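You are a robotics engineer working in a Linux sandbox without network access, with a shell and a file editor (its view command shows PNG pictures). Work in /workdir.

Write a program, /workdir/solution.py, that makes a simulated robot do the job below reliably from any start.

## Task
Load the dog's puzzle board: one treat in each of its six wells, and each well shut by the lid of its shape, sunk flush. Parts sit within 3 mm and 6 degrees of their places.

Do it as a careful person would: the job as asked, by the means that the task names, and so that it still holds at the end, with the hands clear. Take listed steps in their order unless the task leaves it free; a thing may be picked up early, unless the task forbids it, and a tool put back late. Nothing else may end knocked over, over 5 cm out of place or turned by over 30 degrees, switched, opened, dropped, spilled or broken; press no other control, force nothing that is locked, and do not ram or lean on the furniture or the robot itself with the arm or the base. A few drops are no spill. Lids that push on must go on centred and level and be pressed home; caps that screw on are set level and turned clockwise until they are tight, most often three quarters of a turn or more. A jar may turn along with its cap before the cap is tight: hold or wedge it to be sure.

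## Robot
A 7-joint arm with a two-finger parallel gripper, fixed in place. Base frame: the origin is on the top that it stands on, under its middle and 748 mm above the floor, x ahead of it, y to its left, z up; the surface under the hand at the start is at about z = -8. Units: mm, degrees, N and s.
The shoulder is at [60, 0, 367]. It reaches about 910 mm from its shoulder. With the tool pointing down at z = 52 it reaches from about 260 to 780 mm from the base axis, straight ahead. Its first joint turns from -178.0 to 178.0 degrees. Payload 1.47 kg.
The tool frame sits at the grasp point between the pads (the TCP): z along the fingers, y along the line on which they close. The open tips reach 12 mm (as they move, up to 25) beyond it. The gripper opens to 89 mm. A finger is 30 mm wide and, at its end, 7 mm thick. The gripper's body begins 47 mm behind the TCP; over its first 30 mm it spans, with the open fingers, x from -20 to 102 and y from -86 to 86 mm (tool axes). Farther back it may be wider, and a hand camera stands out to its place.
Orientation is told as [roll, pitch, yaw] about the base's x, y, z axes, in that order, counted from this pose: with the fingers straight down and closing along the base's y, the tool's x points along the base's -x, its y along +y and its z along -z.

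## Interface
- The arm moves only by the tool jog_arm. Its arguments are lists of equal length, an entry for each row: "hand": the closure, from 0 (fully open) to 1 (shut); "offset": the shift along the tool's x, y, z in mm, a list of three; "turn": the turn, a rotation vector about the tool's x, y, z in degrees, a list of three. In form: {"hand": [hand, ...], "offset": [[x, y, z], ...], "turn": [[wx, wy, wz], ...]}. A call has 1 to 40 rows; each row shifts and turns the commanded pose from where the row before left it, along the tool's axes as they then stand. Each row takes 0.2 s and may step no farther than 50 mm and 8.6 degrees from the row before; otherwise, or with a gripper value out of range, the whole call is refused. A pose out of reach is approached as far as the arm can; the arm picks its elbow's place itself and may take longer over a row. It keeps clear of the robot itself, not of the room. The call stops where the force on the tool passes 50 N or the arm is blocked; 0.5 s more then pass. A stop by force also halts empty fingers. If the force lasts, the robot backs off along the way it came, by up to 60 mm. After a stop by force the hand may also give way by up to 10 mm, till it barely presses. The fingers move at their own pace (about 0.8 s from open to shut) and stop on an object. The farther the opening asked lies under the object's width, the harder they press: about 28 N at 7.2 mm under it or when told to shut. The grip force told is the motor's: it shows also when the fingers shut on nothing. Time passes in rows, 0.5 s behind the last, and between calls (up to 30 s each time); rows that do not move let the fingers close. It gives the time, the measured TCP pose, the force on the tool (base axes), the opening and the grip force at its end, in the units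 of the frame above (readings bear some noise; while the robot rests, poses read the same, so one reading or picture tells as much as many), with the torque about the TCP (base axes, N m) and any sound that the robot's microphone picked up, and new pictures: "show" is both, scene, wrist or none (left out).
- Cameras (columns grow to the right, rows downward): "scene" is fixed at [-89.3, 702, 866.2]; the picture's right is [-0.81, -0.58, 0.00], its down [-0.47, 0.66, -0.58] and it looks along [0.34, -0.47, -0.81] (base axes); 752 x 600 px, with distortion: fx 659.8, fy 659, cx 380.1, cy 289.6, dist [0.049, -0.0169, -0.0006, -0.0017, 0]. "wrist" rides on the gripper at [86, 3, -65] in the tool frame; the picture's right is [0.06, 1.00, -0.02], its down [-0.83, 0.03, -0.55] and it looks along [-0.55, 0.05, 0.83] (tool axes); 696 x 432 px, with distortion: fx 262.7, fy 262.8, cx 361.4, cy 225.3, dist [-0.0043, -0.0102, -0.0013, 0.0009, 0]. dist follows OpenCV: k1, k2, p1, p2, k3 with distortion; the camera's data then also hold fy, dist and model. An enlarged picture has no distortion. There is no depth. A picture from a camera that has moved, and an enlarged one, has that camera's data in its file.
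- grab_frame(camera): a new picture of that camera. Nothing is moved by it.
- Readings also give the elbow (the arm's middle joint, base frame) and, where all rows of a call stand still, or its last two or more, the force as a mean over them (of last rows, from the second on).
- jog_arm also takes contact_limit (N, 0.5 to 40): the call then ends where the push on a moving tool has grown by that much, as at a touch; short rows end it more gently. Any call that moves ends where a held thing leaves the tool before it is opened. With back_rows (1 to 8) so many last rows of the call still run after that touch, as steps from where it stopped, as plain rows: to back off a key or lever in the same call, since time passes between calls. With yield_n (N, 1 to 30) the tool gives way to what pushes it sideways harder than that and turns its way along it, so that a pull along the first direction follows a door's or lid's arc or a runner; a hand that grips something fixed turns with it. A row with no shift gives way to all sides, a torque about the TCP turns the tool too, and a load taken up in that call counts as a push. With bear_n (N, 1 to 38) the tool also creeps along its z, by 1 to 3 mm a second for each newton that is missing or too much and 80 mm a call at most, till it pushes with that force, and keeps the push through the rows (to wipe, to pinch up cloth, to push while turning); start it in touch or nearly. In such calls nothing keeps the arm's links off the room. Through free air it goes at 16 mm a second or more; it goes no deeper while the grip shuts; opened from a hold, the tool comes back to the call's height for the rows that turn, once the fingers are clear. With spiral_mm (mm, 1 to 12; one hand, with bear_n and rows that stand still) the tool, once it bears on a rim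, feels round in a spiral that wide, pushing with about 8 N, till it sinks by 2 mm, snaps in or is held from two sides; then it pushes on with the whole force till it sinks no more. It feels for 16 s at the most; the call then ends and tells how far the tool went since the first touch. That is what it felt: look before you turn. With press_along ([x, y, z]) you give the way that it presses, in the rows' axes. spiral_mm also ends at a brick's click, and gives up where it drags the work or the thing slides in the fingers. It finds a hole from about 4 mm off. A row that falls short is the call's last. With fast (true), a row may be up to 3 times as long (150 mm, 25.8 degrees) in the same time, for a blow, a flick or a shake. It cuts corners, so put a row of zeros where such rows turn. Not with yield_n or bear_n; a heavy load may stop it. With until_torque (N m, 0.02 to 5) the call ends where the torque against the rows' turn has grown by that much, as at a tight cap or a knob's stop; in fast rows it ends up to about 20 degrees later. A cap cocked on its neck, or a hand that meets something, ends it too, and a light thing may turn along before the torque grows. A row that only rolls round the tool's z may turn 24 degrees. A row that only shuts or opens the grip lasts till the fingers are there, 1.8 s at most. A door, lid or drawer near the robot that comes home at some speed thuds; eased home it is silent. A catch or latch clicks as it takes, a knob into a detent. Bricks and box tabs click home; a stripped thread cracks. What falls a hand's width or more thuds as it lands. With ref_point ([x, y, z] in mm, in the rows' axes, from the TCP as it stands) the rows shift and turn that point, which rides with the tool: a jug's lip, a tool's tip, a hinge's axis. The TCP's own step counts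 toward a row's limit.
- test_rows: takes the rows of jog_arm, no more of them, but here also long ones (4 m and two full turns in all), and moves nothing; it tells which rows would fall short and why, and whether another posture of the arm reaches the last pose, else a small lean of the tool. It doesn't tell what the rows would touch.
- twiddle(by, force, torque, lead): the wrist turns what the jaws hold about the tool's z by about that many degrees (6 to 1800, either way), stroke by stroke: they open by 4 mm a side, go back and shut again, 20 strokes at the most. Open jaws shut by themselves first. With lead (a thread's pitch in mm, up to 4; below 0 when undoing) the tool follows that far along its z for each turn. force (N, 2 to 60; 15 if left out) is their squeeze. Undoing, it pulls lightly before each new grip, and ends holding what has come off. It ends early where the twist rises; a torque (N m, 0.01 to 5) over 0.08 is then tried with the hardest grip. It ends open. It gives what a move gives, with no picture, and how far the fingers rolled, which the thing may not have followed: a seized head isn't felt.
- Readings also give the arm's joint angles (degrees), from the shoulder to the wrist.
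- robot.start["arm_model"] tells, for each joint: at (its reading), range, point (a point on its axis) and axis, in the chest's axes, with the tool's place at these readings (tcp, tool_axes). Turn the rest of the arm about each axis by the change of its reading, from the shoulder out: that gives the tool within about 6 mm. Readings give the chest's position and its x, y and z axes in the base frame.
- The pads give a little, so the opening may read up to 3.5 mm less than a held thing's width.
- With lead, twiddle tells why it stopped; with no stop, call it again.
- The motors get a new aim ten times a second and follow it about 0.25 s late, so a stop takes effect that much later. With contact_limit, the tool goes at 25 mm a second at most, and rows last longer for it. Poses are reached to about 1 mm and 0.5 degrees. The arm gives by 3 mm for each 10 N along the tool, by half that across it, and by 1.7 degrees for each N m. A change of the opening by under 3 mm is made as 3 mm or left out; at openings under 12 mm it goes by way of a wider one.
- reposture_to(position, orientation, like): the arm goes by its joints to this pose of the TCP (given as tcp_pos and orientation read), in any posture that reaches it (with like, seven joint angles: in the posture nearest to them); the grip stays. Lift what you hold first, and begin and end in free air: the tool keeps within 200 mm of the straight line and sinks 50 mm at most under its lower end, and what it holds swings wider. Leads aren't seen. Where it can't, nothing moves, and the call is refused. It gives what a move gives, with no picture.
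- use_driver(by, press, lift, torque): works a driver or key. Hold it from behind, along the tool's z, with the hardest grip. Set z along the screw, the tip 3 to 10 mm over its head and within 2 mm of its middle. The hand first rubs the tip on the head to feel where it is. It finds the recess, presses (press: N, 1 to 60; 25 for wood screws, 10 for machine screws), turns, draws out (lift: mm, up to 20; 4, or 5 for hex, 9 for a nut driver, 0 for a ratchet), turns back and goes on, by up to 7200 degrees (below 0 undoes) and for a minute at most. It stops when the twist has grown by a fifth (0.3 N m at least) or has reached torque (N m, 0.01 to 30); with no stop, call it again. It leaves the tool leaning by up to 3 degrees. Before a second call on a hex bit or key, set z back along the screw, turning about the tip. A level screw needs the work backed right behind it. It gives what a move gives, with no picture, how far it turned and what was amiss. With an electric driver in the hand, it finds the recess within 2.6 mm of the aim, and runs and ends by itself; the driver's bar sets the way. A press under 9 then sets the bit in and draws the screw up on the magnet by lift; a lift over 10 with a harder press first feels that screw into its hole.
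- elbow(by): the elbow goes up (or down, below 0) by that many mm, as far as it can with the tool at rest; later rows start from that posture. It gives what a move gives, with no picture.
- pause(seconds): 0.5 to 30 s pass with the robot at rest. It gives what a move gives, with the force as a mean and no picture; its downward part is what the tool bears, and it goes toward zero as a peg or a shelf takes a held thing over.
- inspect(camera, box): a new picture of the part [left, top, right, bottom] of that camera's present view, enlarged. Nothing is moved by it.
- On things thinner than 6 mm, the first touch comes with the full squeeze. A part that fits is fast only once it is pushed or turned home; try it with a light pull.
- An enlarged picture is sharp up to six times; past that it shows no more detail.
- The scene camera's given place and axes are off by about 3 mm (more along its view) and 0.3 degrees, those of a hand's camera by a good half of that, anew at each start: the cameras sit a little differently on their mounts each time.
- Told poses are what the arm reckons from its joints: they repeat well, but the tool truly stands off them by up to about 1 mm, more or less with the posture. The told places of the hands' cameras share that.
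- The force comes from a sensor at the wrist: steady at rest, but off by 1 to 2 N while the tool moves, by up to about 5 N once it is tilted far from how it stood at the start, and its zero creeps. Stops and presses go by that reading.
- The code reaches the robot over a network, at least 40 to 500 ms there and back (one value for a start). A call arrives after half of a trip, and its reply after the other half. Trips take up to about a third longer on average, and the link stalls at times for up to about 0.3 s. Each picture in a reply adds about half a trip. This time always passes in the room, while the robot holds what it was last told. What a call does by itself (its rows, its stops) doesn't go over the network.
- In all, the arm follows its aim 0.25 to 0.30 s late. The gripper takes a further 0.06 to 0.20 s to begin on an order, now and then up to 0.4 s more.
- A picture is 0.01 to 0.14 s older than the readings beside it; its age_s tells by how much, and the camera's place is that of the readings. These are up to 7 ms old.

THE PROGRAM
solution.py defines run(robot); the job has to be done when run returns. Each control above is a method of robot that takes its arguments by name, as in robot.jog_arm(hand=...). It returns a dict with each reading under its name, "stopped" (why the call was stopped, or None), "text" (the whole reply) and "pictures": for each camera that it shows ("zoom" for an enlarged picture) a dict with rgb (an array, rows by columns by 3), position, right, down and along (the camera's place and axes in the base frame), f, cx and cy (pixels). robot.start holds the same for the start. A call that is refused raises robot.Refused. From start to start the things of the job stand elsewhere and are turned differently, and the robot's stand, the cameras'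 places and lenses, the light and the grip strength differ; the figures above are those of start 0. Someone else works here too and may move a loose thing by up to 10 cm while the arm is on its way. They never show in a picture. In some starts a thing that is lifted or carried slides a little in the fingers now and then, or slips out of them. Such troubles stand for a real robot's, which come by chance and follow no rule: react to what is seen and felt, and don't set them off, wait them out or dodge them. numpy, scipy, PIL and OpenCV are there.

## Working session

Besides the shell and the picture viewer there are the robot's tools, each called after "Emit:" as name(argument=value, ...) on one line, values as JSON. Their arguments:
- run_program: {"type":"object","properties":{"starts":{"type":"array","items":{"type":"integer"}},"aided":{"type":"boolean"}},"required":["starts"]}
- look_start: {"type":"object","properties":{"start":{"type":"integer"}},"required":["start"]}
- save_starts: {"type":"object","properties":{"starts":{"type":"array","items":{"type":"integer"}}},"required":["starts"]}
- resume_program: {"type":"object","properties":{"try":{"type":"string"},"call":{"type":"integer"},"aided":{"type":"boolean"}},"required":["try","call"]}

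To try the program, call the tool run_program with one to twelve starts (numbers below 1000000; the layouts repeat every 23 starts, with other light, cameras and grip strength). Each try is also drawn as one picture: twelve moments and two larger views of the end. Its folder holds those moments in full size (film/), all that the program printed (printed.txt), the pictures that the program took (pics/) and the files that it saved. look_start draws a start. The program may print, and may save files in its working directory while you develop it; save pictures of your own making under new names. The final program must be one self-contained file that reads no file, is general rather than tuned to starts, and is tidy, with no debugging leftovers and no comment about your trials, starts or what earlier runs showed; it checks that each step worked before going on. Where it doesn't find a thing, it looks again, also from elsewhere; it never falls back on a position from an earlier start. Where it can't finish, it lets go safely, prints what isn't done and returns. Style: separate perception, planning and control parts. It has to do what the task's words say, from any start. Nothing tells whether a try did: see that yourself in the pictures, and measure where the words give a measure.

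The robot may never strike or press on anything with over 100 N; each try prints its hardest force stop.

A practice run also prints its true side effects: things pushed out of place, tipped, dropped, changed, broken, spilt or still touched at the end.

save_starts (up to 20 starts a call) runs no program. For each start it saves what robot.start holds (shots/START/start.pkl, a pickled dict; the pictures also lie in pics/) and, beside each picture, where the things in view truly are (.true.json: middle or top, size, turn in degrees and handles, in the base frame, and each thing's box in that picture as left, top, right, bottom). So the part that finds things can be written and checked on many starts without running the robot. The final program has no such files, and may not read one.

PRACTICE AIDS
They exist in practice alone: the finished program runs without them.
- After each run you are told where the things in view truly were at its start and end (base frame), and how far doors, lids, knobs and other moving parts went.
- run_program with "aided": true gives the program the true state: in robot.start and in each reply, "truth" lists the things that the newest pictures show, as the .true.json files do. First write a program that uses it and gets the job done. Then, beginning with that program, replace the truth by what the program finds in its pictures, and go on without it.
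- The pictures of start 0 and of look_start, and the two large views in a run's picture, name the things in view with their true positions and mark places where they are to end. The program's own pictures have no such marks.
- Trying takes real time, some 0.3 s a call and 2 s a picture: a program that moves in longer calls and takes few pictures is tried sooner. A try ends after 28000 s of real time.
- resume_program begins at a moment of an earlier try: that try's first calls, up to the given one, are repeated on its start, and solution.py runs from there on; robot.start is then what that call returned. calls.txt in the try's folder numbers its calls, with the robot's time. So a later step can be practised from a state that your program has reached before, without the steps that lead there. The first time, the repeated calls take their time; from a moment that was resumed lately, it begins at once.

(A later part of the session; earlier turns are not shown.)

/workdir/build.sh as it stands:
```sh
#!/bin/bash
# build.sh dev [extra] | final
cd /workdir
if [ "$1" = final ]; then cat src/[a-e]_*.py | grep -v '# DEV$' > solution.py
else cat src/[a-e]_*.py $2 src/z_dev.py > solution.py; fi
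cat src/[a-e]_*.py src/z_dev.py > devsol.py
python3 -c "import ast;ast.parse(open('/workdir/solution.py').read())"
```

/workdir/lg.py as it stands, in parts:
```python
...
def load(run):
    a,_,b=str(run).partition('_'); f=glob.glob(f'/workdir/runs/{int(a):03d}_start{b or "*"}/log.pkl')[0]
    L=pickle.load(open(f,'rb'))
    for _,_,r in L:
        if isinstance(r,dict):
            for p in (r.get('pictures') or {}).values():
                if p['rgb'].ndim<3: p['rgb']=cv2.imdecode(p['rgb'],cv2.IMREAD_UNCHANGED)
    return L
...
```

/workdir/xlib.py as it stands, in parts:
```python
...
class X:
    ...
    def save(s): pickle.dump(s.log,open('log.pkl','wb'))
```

```bash
cd /workdir && python3 brief.py 38 | grep -v square | cut -c1-170 | head -90; grep -n -B6 "did not get" runs/038_start3/notes.txt | cut -c1-220
```

```text
== runs/038_start12/notes.txt
[37 t=90] DROPPED dog treat local=[-36. 131. -28.] tilt=90
[38 t=92] hold excess=-10.94
Setback: the fingers are empty.
[44 t=103] wound up joints=[-167.2, -21.3, 106.7, 156.9, -14.4, 13.8, 96.1]
[47 t=111] unwound joints=[-65.8, 6.0, -1.6, 152.5, -59.4, 26.9, 128.6]
[56 t=128] DROPPED dog treat local=[-35. 131. -28.] tilt=90
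[57 t=129] hold excess=-10.94
Setback: the fingers are empty.
[60 t=135] wound up joints=[-170.5, 36.4, 137.3, 164.0, -31.8, 25.2, -0.6]
[63 t=143] unwound joints=[-17.4, -29.8, -8.3, 165.4, 11.2, 22.0, -30.6]
[77 t=167] DROPPED dog treat local=[-55. -12. 7.] tilt=0
[78 t=168] hold excess=-10.94
Setback: the fingers are empty.
[156 t=304] recognise dog treat [ 413.99 -269.57 -4.35] h=20.7 tilt=0.0 ERR [-0.01 -0.57 1.52] -0.3 truetilt 90 agreement=0.76 misfit=0 next=0
[201 t=386] DROPPED hexagonal local=[ 29. -155. -20.] tilt=125
[202 t=388] hold excess=-9.80
Setback: the fingers are empty.
[211 t=410] pin hexagonal [497.18 -2.15 19.94] h=-171.4 tilt=124.4 ERR [-0.52 -0.13 0.89] -23.4 truetilt 125 agreement=0.73
[282 t=555] lowered err=[-0.33 0.21 1.52] force=8.00 lean=9.65
[283 t=556] lowered err=[-0.53 0.11 0.32] force=10.00 lean=9.65
[293 t=571] pin triangular [447.07 210.4 -6.55] h=14.3 tilt=0.0 ERR [-37.27 87.24 0.48] -0.7 truetilt 0 agreement=0.00
Setback: the thing no longer lies as it was seen.
[308 t=600] TEXT text=['heard: thud']
[308 t=600] DROPPED triangular local=[ 57. -129. -21.] tilt=0
[309 t=601] hold excess=-9.80
Setback: the fingers are empty.
[318 t=616] wound up joints=[-171.5, -21.1, 173.4, 140.2, 6.6, 19.1, -11.1]
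[321 t=626] unwound joints=[0.0, 20.6, 0.7, 140.6, -0.5, 18.8, -6.0]
[327 t=639] DROPPED triangular local=[-32. 12. 15.] tilt=0
[328 t=640] hold excess=-9.80
Setback: the fingers are empty.
[396 t=766] lowered err=[0.1 0.06 4.87] force=8.00 lean=0.72
[397 t=768] lowered err=[-0.1 -0.04 4.77] force=10.00 lean=0.72
[398 t=770] lowered err=[-1.2 0.66 2.57] force=20.00 lean=0.72
[399 t=774] lowered err=[-0.7 0.16 3.37] force=35.00 lean=0.72
== runs/038_start14/notes.txt
[53 t=116] DROPPED dog treat local=[24. 2. 7.] tilt=0
[54 t=118] hold excess=-10.72
Setback: the fingers are empty.
[108 t=213] DROPPED dog treat local=[ 92. 50. -18.] tilt=90
[109 t=214] hold excess=-10.72
Setback: the fingers are empty.
[124 t=242] wound up joints=[175.0, -22.4, -155.0, 132.5, -18.8, 28.2, 50.2]
[127 t=251] unwound joints=[25.2, 20.2, -3.3, 133.2, 2.4, 26.4, 35.0]
[195 t=369] lowered err=[-0.58 -0.16 1.34] force=8.00 lean=0.46
[209 t=400] DROPPED round local=[ -16. -130. -21.] tilt=0
[210 t=402] hold excess=-9.61
Setback: the fingers are empty.
[224 t=429] DROPPED round local=[ -8. -136. -21.] tilt=0
[225 t=430] hold excess=-10.01
Setback: the fingers are empty.
[239 t=456] DROPPED round local=[-48. -43. 15.] tilt=0
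[240 t=457] hold excess=-9.61
Setback: the fingers are empty.
[276 t=559] lowered err=[ 0.67 -0.22 2.08] force=8.00 lean=0.53
[277 t=561] lowered err=[-0.03 -0.92 -0.12] force=10.00 lean=0.53
[357 t=710] lowered err=[ 0.77 -0.53 2.06] force=8.00 lean=0.39
[358 t=711] lowered err=[ 0.57 -0.43 1.66] force=10.00 lean=0.39
[359 t=714] lowered err=[ 0.67 0.27 -0.84] force=20.00 lean=0.39
== runs/038_start3/notes.txt
[34 t=81] DROPPED dog treat local=[-92. -39. -20.] tilt=90
[35 t=82] hold excess=-10.47
Setback: the fingers are empty.
[59 t=127] wound up joints=[-168.6, 11.8, 95.1, 161.2, 28.2, 25.7, -123.5]
[62 t=138] unwound joints=[-52.5, -0.8, -17.4, 159.0, 47.5, 32.9, -137.3]
[71 t=154] DROPPED dog treat local=[-183. -4. -27.] tilt=90
[72 t=155] hold excess=-10.47
Setback: the fingers are empty.
[86 t=180] DROPPED dog treat local=[-169. -39. -28.] tilt=0
[87 t=182] hold excess=-10.67
Setback: the fingers are empty.
[132 t=262] recognise dog treat [ 336.01 -147.03 -7.17] h=21.6 tilt=0.0 ERR [ 0.01 -0.03 0.8 ] 1.6 truetilt 90 agreement=0.75 misfit=0 next=0
[134 t=266] pin dog treat [ 335.87 -146.74 -6.5 ] h=18.5 tilt=0.0 ERR [-0.13 0.26 1.48] -1.5 truetilt 90 agreement=0.61
[137 t=272] hold excess=-1.87
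[138 t=274] hold excess=-1.87
[139 t=276] hold excess=-1.87
[139 t=276] hold excess=-1.87
[140 t=276] held dog treat [328.65 15.82 81.88] h=45.1 tilt=10.0 ERR [1.62 2.8 2.73] -0.9 truetilt 90 agreement=1.00 change=[ 2.75 -0.01 -1.73 0.06 0.32 -0.09]
[142 t=278] hold excess=-1.87
[192 t=380] DROPPED hexagonal local=[ -6. -13. 17.] tilt=0
[193 t=381] hold excess=-9.67
Setback: the fingers are empty.
[242 t=486] DROPPED pentagonal local=[119. 177. -19.] tilt=122
[243 t=488] hold excess=-9.67
Setback: the fingers are empty.
[251 t=498] recognise oval [274.94 196.07 -16.75] h=-43.9 tilt=0.0 ERR [-372.05 32.07 -7.51] -24.9 truetilt 0 agreement=0.34 misfit=1.56 next=1.56
[252 t=513] TEXT text=["out of reach, approached as far as the arm can: row 14 (row 14: the arm would meet the robot's body; short by 3.0 mm and 7.0 degrees)"]
Setback: the arm did not get where it was sent.
[291 t=584] held triangular [316.09 25.38 73.95] h=8.7 tilt=3.1 ERR [-1.63 -0.12 -0.9 ] -0.3 truetilt 0 agreement=0.98 change=[-0.68 -0.12 0.83 0.33 -3.47 0.47]
181-[248 t=494] pocket well=oval contrast=0.69
182-[248 t=494] pocket well=round contrast=0.64
183-[250 t=498] map L[(301,328),(272,193),(641,164),(566,386),(767,251)] T[]
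184-[251 t=498] recognise oval [274.94 196.07 -16.75] h=-43.9 tilt=0.0 ERR [-372.05   32.07   -7.51] -24.9 truetilt 0 agreement=0.34 misfit=1.56 next=1.56
185-[251 t=498] recognise pentagonal [267.62 188.81  15.13] h=-22.3 tilt=122.6 ERR [ 2.13 -1.11  0.87] -0.3 truetilt 122 agreement=1.00 misfit=0.11 next=0.82
186-[252 t=513] TEXT text=["out of reach, approached as far as the arm can: row 14 (row 14: the arm would meet the robot's body; short by 3.0 mm and 7.0 degrees)"]
187:Setback: the arm did not get where it was sent.
```

```bash
cd /workdir && cp -r src src_bak38 && ./build.sh final && python3 unused.py; awk 'length>100' solution.py; grep -n "note(\|open(\|truth\|DEV\|_tb\|pickle" solution.py; wc -l solution.py; python3 -m pyflakes solution.py 2>&1 | head; cp solution.py final_v2.py; python3 -c "import solution; print(solution.run)"
```

```text
unused def run
undefined set()
1930 solution.py
python3.13: No module named pyflakes
<function run at 0x7f7341057240>
```

```bash
cd /workdir && cat src/c_planning.py
```

```text
# ======================================================================================
# Planning
# ======================================================================================

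OVERVIEW = 330.0     # the camera's height over the board when it sees all of it
CLOSE_VIEW = 215.0   # the camera's distance from a thing that it examines
CLEAR_HEIGHT = 125.0  # a TCP height at which the hand and its load are over everything
APPROACH = 48.0      # from where the hand goes straight in to a grasp
HOVER = 40.0         # a held thing's height over the board while the well is measured
TREAT_GRIP = 8.5     # how far down a treat the finger tips reach
TIP_CLEARANCE = 2.5  # between the finger tips and a lid's plate
INWARD_LEANS = (0, -10, -20)  # near the robot they keep the arm from folding up tight


@dataclass
class Block:
    """An upright box, rounded by radius, that the hand stays margin away from."""
    pose: Pose
    half: tuple
    radius: float
    heights: tuple
    margin: float

    def distance(self, points):
        local = (points - self.pose.pos) @ self.pose.rot
        level = length(np.maximum(np.abs(local[:, :2]) - self.half, 0.0)) - self.radius
        upright = np.maximum(self.heights[0] - points[:, 2], points[:, 2] - self.heights[1])
        return length(np.maximum(np.c_[level, upright], 0.0)).min() - self.margin


def post(place, radius, heights, margin):
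    return Block(Pose([*place[:2], 0.0]), (0.0, 0.0), radius, heights, margin)


POLE = post(STAND_POLE, 32.0, (100.0, 2000.0), 10.0)
STAND = (
    Block(Pose(np.mean(STAND_PLATE, axis=1)), np.ptp(STAND_PLATE[:2], axis=1) / 2, 0.0,
          STAND_PLATE[2], 5.0),
    post((0.0, 0.0), 115.0, (0.0, 70.0), 8.0),
    post(SHOULDER, 85.0, (100.0, 450.0), 10.0),
    POLE,
)


def twist(tool):
    """How far the hand is turned from having its camera on the side away from the robot."""
    return wrapped(tool.heading - bearing(tool.pos - SHOULDER))


def arm_joints(tool):
    """The shoulder, the raised elbow, the wrist and the hand's hub at this pose."""
    axis = tool.rot[:, 2]
    hub = tool.pos - TOOL_LENGTH * axis
    inward = SHOULDER - hub - axis * ((SHOULDER - hub) @ axis)
    wrist = hub + WRIST_OFFSET * inward / length(inward)
    span = length(wrist - SHOULDER)
    way = (wrist - SHOULDER) / span
    lift = UP - way * way[2]
    along = (span ** 2 + UPPER_ARM ** 2 - FOREARM ** 2) / (2 * span)
    across = np.sqrt(max(0.0, UPPER_ARM ** 2 - along ** 2))
    return SHOULDER, SHOULDER + along * way + across * lift / length(lift), wrist, hub


def flip_risk(tool):
    """Above zero where the hand points hardly more steeply than the forearm: the wrist may flip."""
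    _, elbow, wrist, _ = arm_joints(tool)
    outward = spin(bearing(wrist - SHOULDER))[:, 0]
    forearm, hand = (np.arctan2(way @ outward, -way[2]) for way in (wrist - elbow, tool.rot[:, 2]))
    return max(0.0, 25.0 - np.degrees(forearm - hand)) / 4


def arm_span(tool):
    """How far the wrist is from the shoulder."""
    return length(arm_joints(tool)[2] - SHOULDER)


def within_reach(tool, slack=0.0):
    """Whether the arm takes this pose and stays off the stand's pole."""
    joints = arm_joints(tool)
    if not (160 - slack < arm_span(tool) < 640 + slack
            and apart(joints[2], SHOULDER) > 120 and abs(twist(tool)) < 151 + slack):
        return False
    links = np.vstack([np.linspace(a, b, 10) for a, b in itertools.pairwise(joints)])
    return POLE.distance(links) > 65 - 2 * slack


def hand_points(gap):
    def ticks(span):
        return np.linspace(*span, int(np.ptp(span) / 11) + 2)
    return np.vstack([box(*map(ticks, ranges)) for ranges in hand_boxes(gap)])


class Space:
    """What the hand, at a given opening and with what it holds, has to keep clear of."""

    def __init__(self, board, spots, mishaps, gap, load=()):
        self.board, self.mishaps = board, mishaps
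        self.points = np.vstack([hand_points(gap), *load])
        self.floor = 40.0 if board is None else board.foot
        self.supports = []
        self.blocks = list(STAND)
        for spot in spots:
            z = spot.pos[2]
            if spot.is_lid:
                self.blocks += [post(spot.pos, 34.0, (z - 12, z - 3), 1.0),
                                post(spot.pos, 13.0, (z - 12, z + 24), 2.0)]
            else:
                self.blocks.append(post(spot.pos, 9.0, (z - 12, z + 9), 0.5))
        if board is not None:
            self.supports.append(Block(board.pose, np.multiply(BOARD_HALF, board.scale), 2.5,
                                       (board.foot, board.top), 0.5))
            self.blocks += [post(board.mouth(well).pos, 12.0, (board.top, board.top + 28), 2.0)
                            for well in board.wells if well.shut]

    def room(self, tool):
        """The distances to the nearest obstacle, and to the table or the board."""
        points = tool.apply(self.points)
        return (min(block.distance(points) for block in self.blocks),
                min([points[:, 2].min() - self.floor]
                    + [block.distance(points) for block in self.supports]))

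    def allows(self, tool):
        """Whether a pose that has shifted a little from its plan is still safe."""
        return within_reach(tool, slack=5.0) and min(self.room(tool)) > -1.0

    def cost(self, *tools):
        """How awkward these poses are; infinite if one is out of reach or meets something."""
        if not all(within_reach(tool) for tool in tools):
            return np.inf
        free, above = np.min([self.room(tool) for tool in tools], axis=0)
        if min(free, above) <= 0:
            return np.inf
        cramp = max(0.0, 210.0 - arm_span(tools[0]))
        failures = sum(length(pose.pos - tools[0].pos) < 55
                       and abs(wrapped(pose.heading - tools[0].heading)) < 35
                       for pose in self.mishaps)
        return ((twist(tools[0]) / 90) ** 2 + (cramp / 15) ** 2 + flip_risk(tools[0])
                + 20 / (free + 1) + 3 * failures)


def cheapest(options, what):
    """The choice of the least cost among (cost, choice) pairs."""
    cost, choice = min(options, key=lambda option: option[0], default=(np.inf, None))
    if not np.isfinite(cost):
        raise NoWay(f"the hand finds no way to {what}")
    return choice


def sweep(start, goal, height, bulge):
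    """Poses from start round the robot to goal: no lower than height, bulge farther out."""
    def polar(tool):
        lean = turn_of(tool_rot(tool.heading).T @ tool.rot)
        return np.r_[bearing(tool.pos - SHOULDER), apart(tool.pos, SHOULDER), tool.pos[2],
                     twist(tool), lean]

    first, last = polar(start), polar(goal)
    change = last - first
    travel = np.hypot(np.radians(change[0]) * (max(first[1], last[1]) + bulge), length(change[1:3]))
    turn = np.hypot(change[0] + change[3], length(change[4:]))
    poses = []
    for share in np.linspace(0, 1, int(max((travel + bulge) / 36, turn / 7.5)) + 2):
        angle, radius, z, twisted, *lean = first + share * change
        radius += bulge * np.sin(np.pi * share)
        pos = SHOULDER * (1, 1, 0) + spin(angle) @ (radius, 0.0, max(z, height))
        poses.append(Pose(pos, tool_rot(angle + twisted) @ turned(lean)))
    return poses + [goal]


def plan_route(space, start, goal):
    """The lowest and straightest sweep that keeps clear; if it can, with the arm at ease."""
    def at_ease(tool):
        return within_reach(tool, slack=5.0) and arm_span(tool) > least_span

    least_span = min(195.0, arm_span(start), arm_span(goal)) - 3.0
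    needed = min(10.0, *space.room(start), *space.room(goal)) - 0.5
    demands = (at_ease, lambda tool: within_reach(tool, slack=5.0), lambda tool: True)
    heights, bulges = (0, 90, 110, 130, 160, 220, 320), (0, 50, -50, 120, -120)
    for demand, height, bulge in itertools.product(demands, heights, bulges):
        poses = sweep(start, goal, height, bulge)
        if all(demand(tool) and min(space.room(tool)) > needed for tool in poses[1:]):
            if demand is not at_ease: note("loose route", start=start.pos, goal=goal.pos, height=height, level=demands.index(demand))  # DEV
            return poses
    raise NoWay("the hand finds no clear route")


def plan_look(space, mount, tool, target, distance):
    """A pose near tool from which the camera looks steeply down on the target."""
    outward = bearing(target - SHOULDER)
    options = []
    for angle, (lean, slant) in itertools.product(
            range(-135, 136, 15), ((24, 0), (35, 0), (45, -15), (55, -28), (12, 7), (0, 18))):
        heading = outward + angle
        rot = tool_rot(heading, lean)
        eye = target + spin(heading) @ turned([0, slant, 0]) @ (UP * distance)
        pose = Pose(eye - rot @ mount.pos, rot)
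        effort = abs(slant) / 6 + abs(twist(pose) - twist(tool)) / 120 + lean / 100
        options.append((space.cost(pose) + effort, pose))
    return cheapest(options, "look there")


def pose_toward(angle, radius, height, lean):
    """A pose at this bearing from the robot, as far round as the stand lets the arm go."""
    angle = np.clip(angle, -130.0, 100.0)
    return Pose(SHOULDER * (1, 1, 0) + spin(angle) @ (radius, 0.0, height), tool_rot(angle, lean))


def easy_pose(angle, lean=0.0):
    """High in free air, with the upper arm leaning forward as it does at work."""
    return pose_toward(angle, 520.0, 310.0, lean)


def survey_pose(angle):
    """High over the table, with the camera looking straight down."""
    return pose_toward(angle, 470.0, 430.0, 28.0)


def plan_survey(table_map, middle):
    """Survey poses to either side of a bearing, as far round as the table is seen to reach."""
    yield survey_pose(middle)
    for side in (-1, 1):
        reached = 0
        while reached < 80:
            farther = [reached + step for step in (40, 30, 20)
                       if table_map.is_table(survey_pose(middle + side * (reached + step)).pos)]
            if not farther:
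                break
            reached = farther[0]
            yield survey_pose(middle + side * reached)


def places_beside(board):
    """A place on the table off each of the board's sides."""
    x, y = np.multiply(BOARD_HALF, board.scale) + 50.0
    return board.pose.raised(board.foot - board.top).apply(
        [(x, 0, 0), (0, y, 0), (-x, 0, 0), (0, -y, 0)])


def plan_calibration(space, board, tool):
    """Views of the board from several sides and heights, in the order of the least turning."""
    outward = bearing(board.pose.pos - SHOULDER)
    middle = board.pose.pos + spin(outward) @ (30.0, 0.0, 0.0)
    poses = [Pose(middle + UP * height, tool_rot(outward + angle)) @ Pose([ahead, 0.0, 0.0])
             for angle, height, ahead in ((-110, 130, -20), (0, 220, 30), (0, 105, -35),
                                          (110, 130, -20))]
    poses = [pose for pose in poses if np.isfinite(space.cost(pose))]
    return poses[::-1] if twist(tool) > 0 else poses


def plan_touch(space, board, tool):
    """The pose at which the shut fingers meet the wood between the wells."""
    places = box((-47.5, 47.5), (-80.0, 0.0, 80.0), (0.0,)) * board.scale
    poses = [Pose(place, tool_rot(heading)).raised(tip_reach(0.0))
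             for place in board.pose.apply(places) for heading in range(0, 360, 30)]
    return cheapest([(space.cost(pose.raised(3.0), pose.raised(25.0))
                      + abs(twist(pose) - twist(tool)) / 90 + abs(arm_span(pose) - 400) / 50, pose)
                     for pose in poses], "touch the board")


def backed_off(tool):
    return tool @ Pose([0.0, 0.0, -APPROACH])


def grip_on(thing, angle, lean=0.0):
    """The tool's pose in a thing's own axes when it holds the knob or the treat's top."""
    rot = tool_rot(angle, lean)
    if thing.shape is None:
        height, depth = TREAT_HEIGHT * thing.scale, TREAT_GRIP
    else:
        height = KNOB_GRIP_HEIGHT * thing.scale
        headroom = height - LID_THICKNESS * thing.scale - TIP_CLEARANCE
        depth = ((headroom - FINGER_HALF_WIDTH * abs(np.sin(np.radians(lean))))
                 / np.cos(np.radians(lean)))
    return Pose(UP * height - rot[:, 2] * (tip_reach(thing.width) - depth), rot)


def grip_on_plate(lid, angle, side):
    """The tool's pose in a lid's own axes when it holds the plate by its faces."""
    rot = spin(angle) @ turned([90.0, 0.0, 0.0]) @ tool_rot(side)
    return Pose(UP * lid.width / 2 - rot[:, 2] * (tip_reach(0.0) + KNOB_WIDTH / 2 + 2.5), rot)


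def pick_cost(space, tool):
    """How awkward a grasp is, with the way in and out and the last look before it."""
    eye = backed_off(tool).apply(np.mean(CAMERA_BOX, axis=1))
    hidden = space.board.hides(tool.apply(UP * tip_reach(0.0)), eye)
    return (space.cost(tool, backed_off(tool), tool.raised(APPROACH))
            + (180.0 - tool.tilt) / 10 + 5 * hidden)


def hover_options(space, tool):
    """(cost, pose) beside a placing pose, from where the camera sees the well past the load."""
    poses = [tool.raised(HOVER + LID_THICKNESS) @ Pose([x, y, 0.0])
             for x, y in ((-40, 0), (-25, 45), (-25, -45), (0, 65), (0, -65))]
    for rank, pose in enumerate(poses):
        cost = space.cost(pose, tool.raised(LID_THICKNESS + 6.0))
        if np.isfinite(cost):
            return cost + 0.5 * rank, pose
    return np.inf, None


def plan_treat_grip(space, treat):
    grips = [grip_on(treat, angle, lean) for angle in (0, 90, 180, 270) for lean in (0, -6, -12)]
    return cheapest([(pick_cost(space, treat.pose @ grip), grip) for grip in grips],
                    "take the treat")


def plan_release(board, well, rot, treat):
    """The pose at which a held treat hangs in the middle of the well's mouth."""
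    tool = Pose(board.mouth(well).pos - rot @ treat.pose.apply(UP * TREAT_HEIGHT / 2), rot)
    return tool.raised(board.top + 1.0 - tip_height(tool, treat.width))


def plan_treat_drop(space, laden, board, well, tool, treat):
    """The pose from which the well is measured before the held treat goes in."""
    options = []
    for heading, lean in itertools.product(range(0, 360, 15), INWARD_LEANS):
        drop = plan_release(board, well, tool_rot(heading, lean), treat).raised(2.0)
        cost, hover = hover_options(laden, drop)
        effort = abs(twist(drop) - twist(tool)) / 45 + abs(lean) / 10
        options.append((space.cost(drop) + cost + effort, hover))
    return cheapest(options, "bring the treat to its well")


def plan_lid_move(space, laden_with, board, well, lid):
    """The grip on a lid, its turn in the well and the pose from which the well is measured."""
    if lid.pose.tilt > 50.0:
        raise NoWay("the lid has to be laid flat first")
    options = []
    for angle, lean in itertools.product(range(0, 360, 15), INWARD_LEANS):
        grip = grip_on(lid, angle, lean)
        to_pick = pick_cost(space, lid.pose @ grip)
        for turn in range(0, 360, lid.shape.period) if np.isfinite(to_pick) else ():
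            fit = Pose(rot=spin(turn))
            options.append((to_pick + space.cost(board.seat(well) @ fit @ grip), grip, fit))
    for cost, grip, fit in sorted(options, key=lambda option: option[0]):
        if np.isfinite(cost):
            _, hover = hover_options(laden_with(grip), board.seat(well) @ fit @ grip)
            if hover is not None:
                return grip, fit, hover
    raise NoWay("the hand finds no way to bring the lid to its well")


def plan_any_grip(space, thing):
    """For a thing that can't go straight to its well: a grip, as far askew as it has to be."""
    if thing.toppled:
        options = [(0.0, grip_on_plate(thing, angle, side))
                   for angle in range(0, 360, 10) for side in (0, 180)]
    elif thing.shape:
        options = [(0.0, grip_on(thing, angle, lean)) for angle in range(0, 360, 10)
                   for lean in (-20, -10, 0, 10, 20, 28, 35, 40, 45, 50)]
    else:
        options = [(abs(wrapped(4 * angle)) / 60 + abs(shift) / 6,
                    grip_on(thing, angle, lean) @ Pose([shift, 0.0, 0.0]))
                   for angle in range(0, 360, 10) for shift in range(-12, 13, 4)
                   for lean in (-15, 0, 15, 30)]
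    return cheapest([(askew + pick_cost(space, thing.pose @ grip), grip)
                     for askew, grip in options], "take the thing")


def resting_pose(held, pose):
    """How a held thing is set down at the origin: flat, or on an edge from which it tips flat."""
    if not held.toppled:
        return Pose(rot=spin(pose.heading))
    axis = np.cross(pose.rot[:, 2], UP)
    slanted = Pose(rot=turned(axis / length(axis) * (pose.tilt - 45.0)) @ pose.rot)
    return slanted.raised(-slanted.apply(held.solid[0])[:, 2].min())


def plan_rest(laden, board, tool, held, places):
    """A pose on the table for the held thing, in easy reach and well away from the board."""
    def remoteness(place):
        upright = Pose(place + UP * APPROACH, tool_rot(bearing(place - SHOULDER)))
        return (apart(place, tool.pos) + 8 * max(0.0, abs(apart(place, SHOULDER) - 480.0) - 120.0)
                + 500 * board.covers(place, margin=150.0)
                + 2000 * (not within_reach(upright, slack=-12.0)))

    resting = resting_pose(held, tool @ held.pose)
    for place, untwist in itertools.product(sorted(places, key=remoteness), (0.0, 0.5, 1.0)):
        swing = bearing(place - SHOULDER) - bearing(tool.pos - SHOULDER) - untwist * twist(tool)
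        pose = Pose([*place[:2], board.foot], spin(swing)) @ resting
        if np.isfinite(pick_cost(laden, pose.raised(3.0) @ held.pose.inverse())):
            return pose
    raise NoWay("there is no free place on the table")
```

Emit:
run_program(starts=[16,17,18,19])

```text
start 16: the program ran to its end; ended at 603 s after 273 calls; force stops 0; side effects: none; picture: runs/039_start16/film.png
truly, at the start (base frame, mm): dog puzzle board middle [268.0, -214.0, 8.0], turned 91.0 degrees; dog treat middle [319.0, 84.0, 2.0], turned -65.0 degrees; round lid middle [249.0, -548.0, 6.0], turned -179.0 degrees; dog treat middle [322.0, 140.0, 2.0], turned 28.0 degrees; triangular lid middle [517.0, -556.0, 6.0], turned -11.0 degrees; dog treat middle [317.0, 181.0, 2.0], turned 145.0 degrees; square lid middle [514.0, -409.0, 6.0], turned 156.0 degrees; dog treat middle [268.0, 75.0, 2.0], turned -7.0 degrees; oval lid middle [341.0, -469.0, 6.0], turned 140.0 degrees; dog treat middle [266.0, 117.0, 2.0], turned -151.0 degrees; hexagonal lid middle [164.0, -421.0, 6.0], turned 25.0 degrees; dog treat middle [248.0, 164.0, 2.0], turned 103.0 degrees; pentagonal lid middle [194.0, -667.0, 6.0], turned -177.0 degrees
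truly, at the end (base frame, mm): dog puzzle board middle [268.0, -214.0, 8.0], turned 91.0 degrees; round lid middle [315.0, -303.0, 34.0], turned -144.0 degrees; triangular lid middle [318.0, -222.0, 34.0], turned -149.0 degrees; square lid middle [312.0, -125.0, 34.0], turned -179.0 degrees; oval lid middle [226.0, -304.0, 34.0], turned 91.0 degrees; hexagonal lid middle [224.0, -216.0, 34.0], turned 91.0 degrees; pentagonal lid middle [221.0, -129.0, 34.0], turned 163.0 degrees; treat tray middle [295.0, 122.0, -4.0], turned 98.0 degrees
Done: each of the six wells holds a treat and is shut by its lid.

start 17: the program ran to its end; ended at 582 s after 289 calls; force stops 0; side effects: none; picture: runs/039_start17/film.png
truly, at the start (base frame, mm): dog puzzle board middle [477.0, 78.0, 12.0], turned 146.0 degrees; dog treat middle [254.0, -78.0, 5.0], turned -175.0 degrees; round lid middle [621.0, 244.0, 10.0], turned -131.0 degrees; dog treat middle [220.0, -138.0, 5.0], turned -120.0 degrees; triangular lid middle [376.0, 289.0, 10.0], turned 14.0 degrees; dog treat middle [221.0, -181.0, 5.0], turned 164.0 degrees; square lid middle [741.0, 172.0, 10.0], turned -88.0 degrees; dog treat middle [315.0, -69.0, 5.0], turned 82.0 degrees; oval lid middle [871.0, 198.0, 10.0], turned -134.0 degrees; dog treat middle [295.0, -126.0, 5.0], turned -37.0 degrees; hexagonal lid middle [611.0, 339.0, 10.0], turned -7.0 degrees; dog treat middle [278.0, -210.0, 5.0], turned 44.0 degrees; pentagonal lid middle [690.0, 457.0, 10.0], turned 45.0 degrees
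truly, at the end (base frame, mm): dog puzzle board middle [477.0, 78.0, 12.0], turned 146.0 degrees; round lid middle [578.0, 65.0, 38.0], turned -148.0 degrees; triangular lid middle [499.0, 126.0, 38.0], turned 26.0 degrees; square lid middle [427.0, 168.0, 38.0], turned -124.0 degrees; oval lid middle [528.0, -11.0, 38.0], turned 147.0 degrees; hexagonal lid middle [451.0, 40.0, 38.0], turned -34.0 degrees; pentagonal lid middle [375.0, 94.0, 38.0], turned 1.0 degrees; treat tray middle [254.0, -145.0, -1.0], turned -105.0 degrees
Done: each of the six wells holds a treat and is shut by its lid.

start 18: the program ran to its end; ended at 571 s after 263 calls; force stops 0; side effects: none; picture: runs/039_start18/film.png
truly, at the start (base frame, mm): dog puzzle board middle [247.0, 327.0, 17.0], turned -80.0 degrees; dog treat middle [275.0, 37.0, 11.0], turned -114.0 degrees; round lid middle [115.0, 614.0, 16.0], turned -118.0 degrees; dog treat middle [310.0, 37.0, 11.0], turned -176.0 degrees; triangular lid middle [309.0, 721.0, 16.0], turned 139.0 degrees; dog treat middle [360.0, -8.0, 11.0], turned -71.0 degrees; square lid middle [100.0, 768.0, 16.0], turned 14.0 degrees; dog treat middle [296.0, 111.0, 11.0], turned -77.0 degrees; oval lid middle [-57.0, 511.0, 16.0], turned -172.0 degrees; dog treat middle [332.0, 66.0, 11.0], turned 57.0 degrees; hexagonal lid middle [211.0, 547.0, 16.0], turned -83.0 degrees; dog treat middle [389.0, 42.0, 11.0], turned -150.0 degrees; pentagonal lid middle [294.0, 565.0, 16.0], turned 38.0 degrees
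truly, at the end (base frame, mm): dog puzzle board middle [247.0, 327.0, 17.0], turned -80.0 degrees; round lid middle [187.0, 408.0, 44.0], turned -92.0 degrees; triangular lid middle [196.0, 328.0, 44.0], turned 40.0 degrees; square lid middle [219.0, 231.0, 44.0], turned 101.0 degrees; oval lid middle [276.0, 424.0, 44.0], turned 100.0 degrees; hexagonal lid middle [292.0, 336.0, 44.0], turned -140.0 degrees; pentagonal lid middle [306.0, 248.0, 44.0], turned 64.0 degrees; treat tray middle [331.0, 48.0, 5.0], turned -47.0 degrees
Done: each of the six wells holds a treat and is shut by its lid.

start 19: the program ran to its end; ended at 524 s after 261 calls; force stops 0; side effects: none; picture: runs/039_start19/film.png
truly, at the start (base frame, mm): dog puzzle board middle [442.0, 192.0, 10.0], turned -125.0 degrees; dog treat middle [274.0, -79.0, 4.0], turned 29.0 degrees; round lid middle [712.0, 221.0, 8.0], turned -151.0 degrees; dog treat middle [239.0, -130.0, 4.0], turned 132.0 degrees; triangular lid middle [621.0, 425.0, 8.0], turned 104.0 degrees; dog treat middle [224.0, -165.0, 4.0], turned 178.0 degrees; square lid middle [589.0, 337.0, 8.0], turned 160.0 degrees; dog treat middle [300.0, -116.0, 4.0], turned 102.0 degrees; oval lid middle [364.0, 419.0, 8.0], turned 178.0 degrees; dog treat middle [286.0, -158.0, 4.0], turned 62.0 degrees; hexagonal lid middle [722.0, 355.0, 8.0], turned 77.0 degrees; dog treat middle [235.0, -204.0, 4.0], turned 118.0 degrees; pentagonal lid middle [375.0, 546.0, 8.0], turned -146.0 degrees
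truly, at the end (base frame, mm): dog puzzle board middle [442.0, 192.0, 10.0], turned -125.0 degrees; round lid middle [456.0, 296.0, 38.0], turned -158.0 degrees; triangular lid middle [405.0, 229.0, 38.0], turned -5.0 degrees; square lid middle [350.0, 141.0, 38.0], turned 145.0 degrees; oval lid middle [535.0, 242.0, 38.0], turned -125.0 degrees; hexagonal lid middle [481.0, 165.0, 38.0], turned 175.0 degrees; pentagonal lid middle [427.0, 85.0, 38.0], turned 163.0 degrees; treat tray middle [257.0, -136.0, -2.0], turned -124.0 degrees
Done: each of the six wells holds a treat and is shut by its lid.
```

View /workdir/runs/039_start16/film.png

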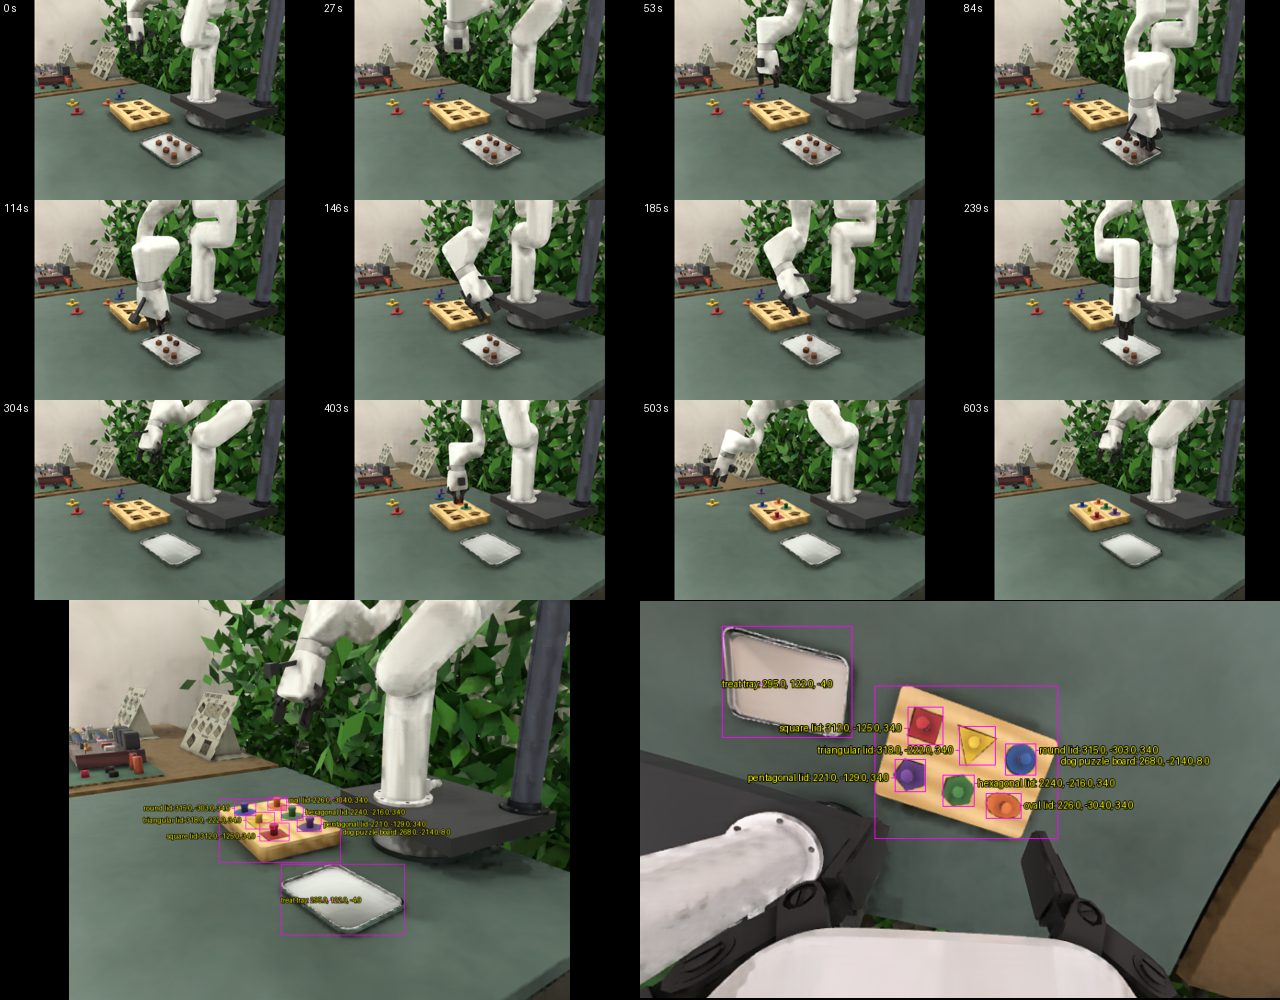

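```bash
cd /workdir && ls runs/039_start16 runs/039_start16/film; ls runs/039_start16/pics | wc -l; cat raw.py; cat mont.py; sed -n 1,12p runs/039_start16/calls.txt | cut -c1-200
```

```text
runs/039_start16:
calls.txt
film
film.png
pics
printed.txt
solution.py

runs/039_start16/film:
00_0s.png
01_27s.png
02_53s.png
03_84s.png
04_114s.png
05_146s.png
06_185s.png
07_239s.png
08_304s.png
09_403s.png
10_503s.png
11_603s.png
176
import json,glob,cv2,numpy as np
from lg import *
MOUNT=Pose([86,3,-65],Rotation.from_matrix(np.array([[.06,1,-.02],[-.83,.03,-.55],[-.55,.05,.83]]).T).as_matrix())
def rview(run,n,gap=89.,kind='zoom'):
    f=f'/workdir/runs/{run}/pics/{n:03d}_{kind}'
    p=json.load(open(f+'.json')); p['rgb']=cv2.imread(f+'.png')[...,::-1]
    return View(p,camera_pose(p)@MOUNT.inverse(),gap,np.zeros(6))
import pickle,sys
from PIL import Image
def mont(ims,cols=3,sc=1.0,out='pics/a.png'):
    ims=[Image.fromarray(i) if not isinstance(i,Image.Image) else i for i in ims]
    w,h=int(696*sc),int(434*sc)
    W=Image.new('RGB',(w*cols,h*((len(ims)+cols-1)//cols)))
    for i,im in enumerate(ims):
        im=im.copy(); im.thumbnail((w,h)); W.paste(im,(w*(i%cols),h*(i//cols)))
    W.save(out)
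1 4.4 s jog_arm
2 4.8 s grab_frame
3 8.6 s jog_arm
4 9.0 s grab_frame
5 14.7 s jog_arm
6 15.1 s grab_frame
7 19.6 s jog_arm
8 20.1 s grab_frame
9 26.6 s jog_arm
10 27.0 s grab_frame
11 28.9 s inspect
12 33.1 s jog_arm
```

```bash
cd /workdir && cat > ver.py <<'EOF'
import sys,glob,json
from PIL import Image,ImageDraw
ims=[]
for run in sorted(glob.glob(f'runs/{int(sys.argv[1]):03d}_start*')):
    fs=[f for f in sorted(glob.glob(run+'/pics/*zoom.json'),key=lambda f:int(f.split('/')[-1].split('_')[0]))]
    hi=[f for f in fs[5:] if json.load(open(f))['position'][2]>300]
    print(run,[f.split('/')[-1][:-10] for f in hi])
    for f in hi:
        im=Image.open(f[:-4]+'png').convert('RGB'); im.thumbnail((400,400)); ImageDraw.Draw(im).text((4,4),run[9:]+' '+f.split('/')[-1][:-10],fill='yellow'); ims.append(im)
W=Image.new('RGB',(1600,400*((len(ims)+3)//4)))
for i,im in enumerate(ims): W.paste(im,(400*(i%4),400*(i//4)))
W.save('pics/a.png')
EOF
python3 ver.py 39
```

```text
runs/039_start16 ['167', '318']
runs/039_start17 ['156', '332']
runs/039_start18 ['161', '306']
runs/039_start19 ['160', '303']
```

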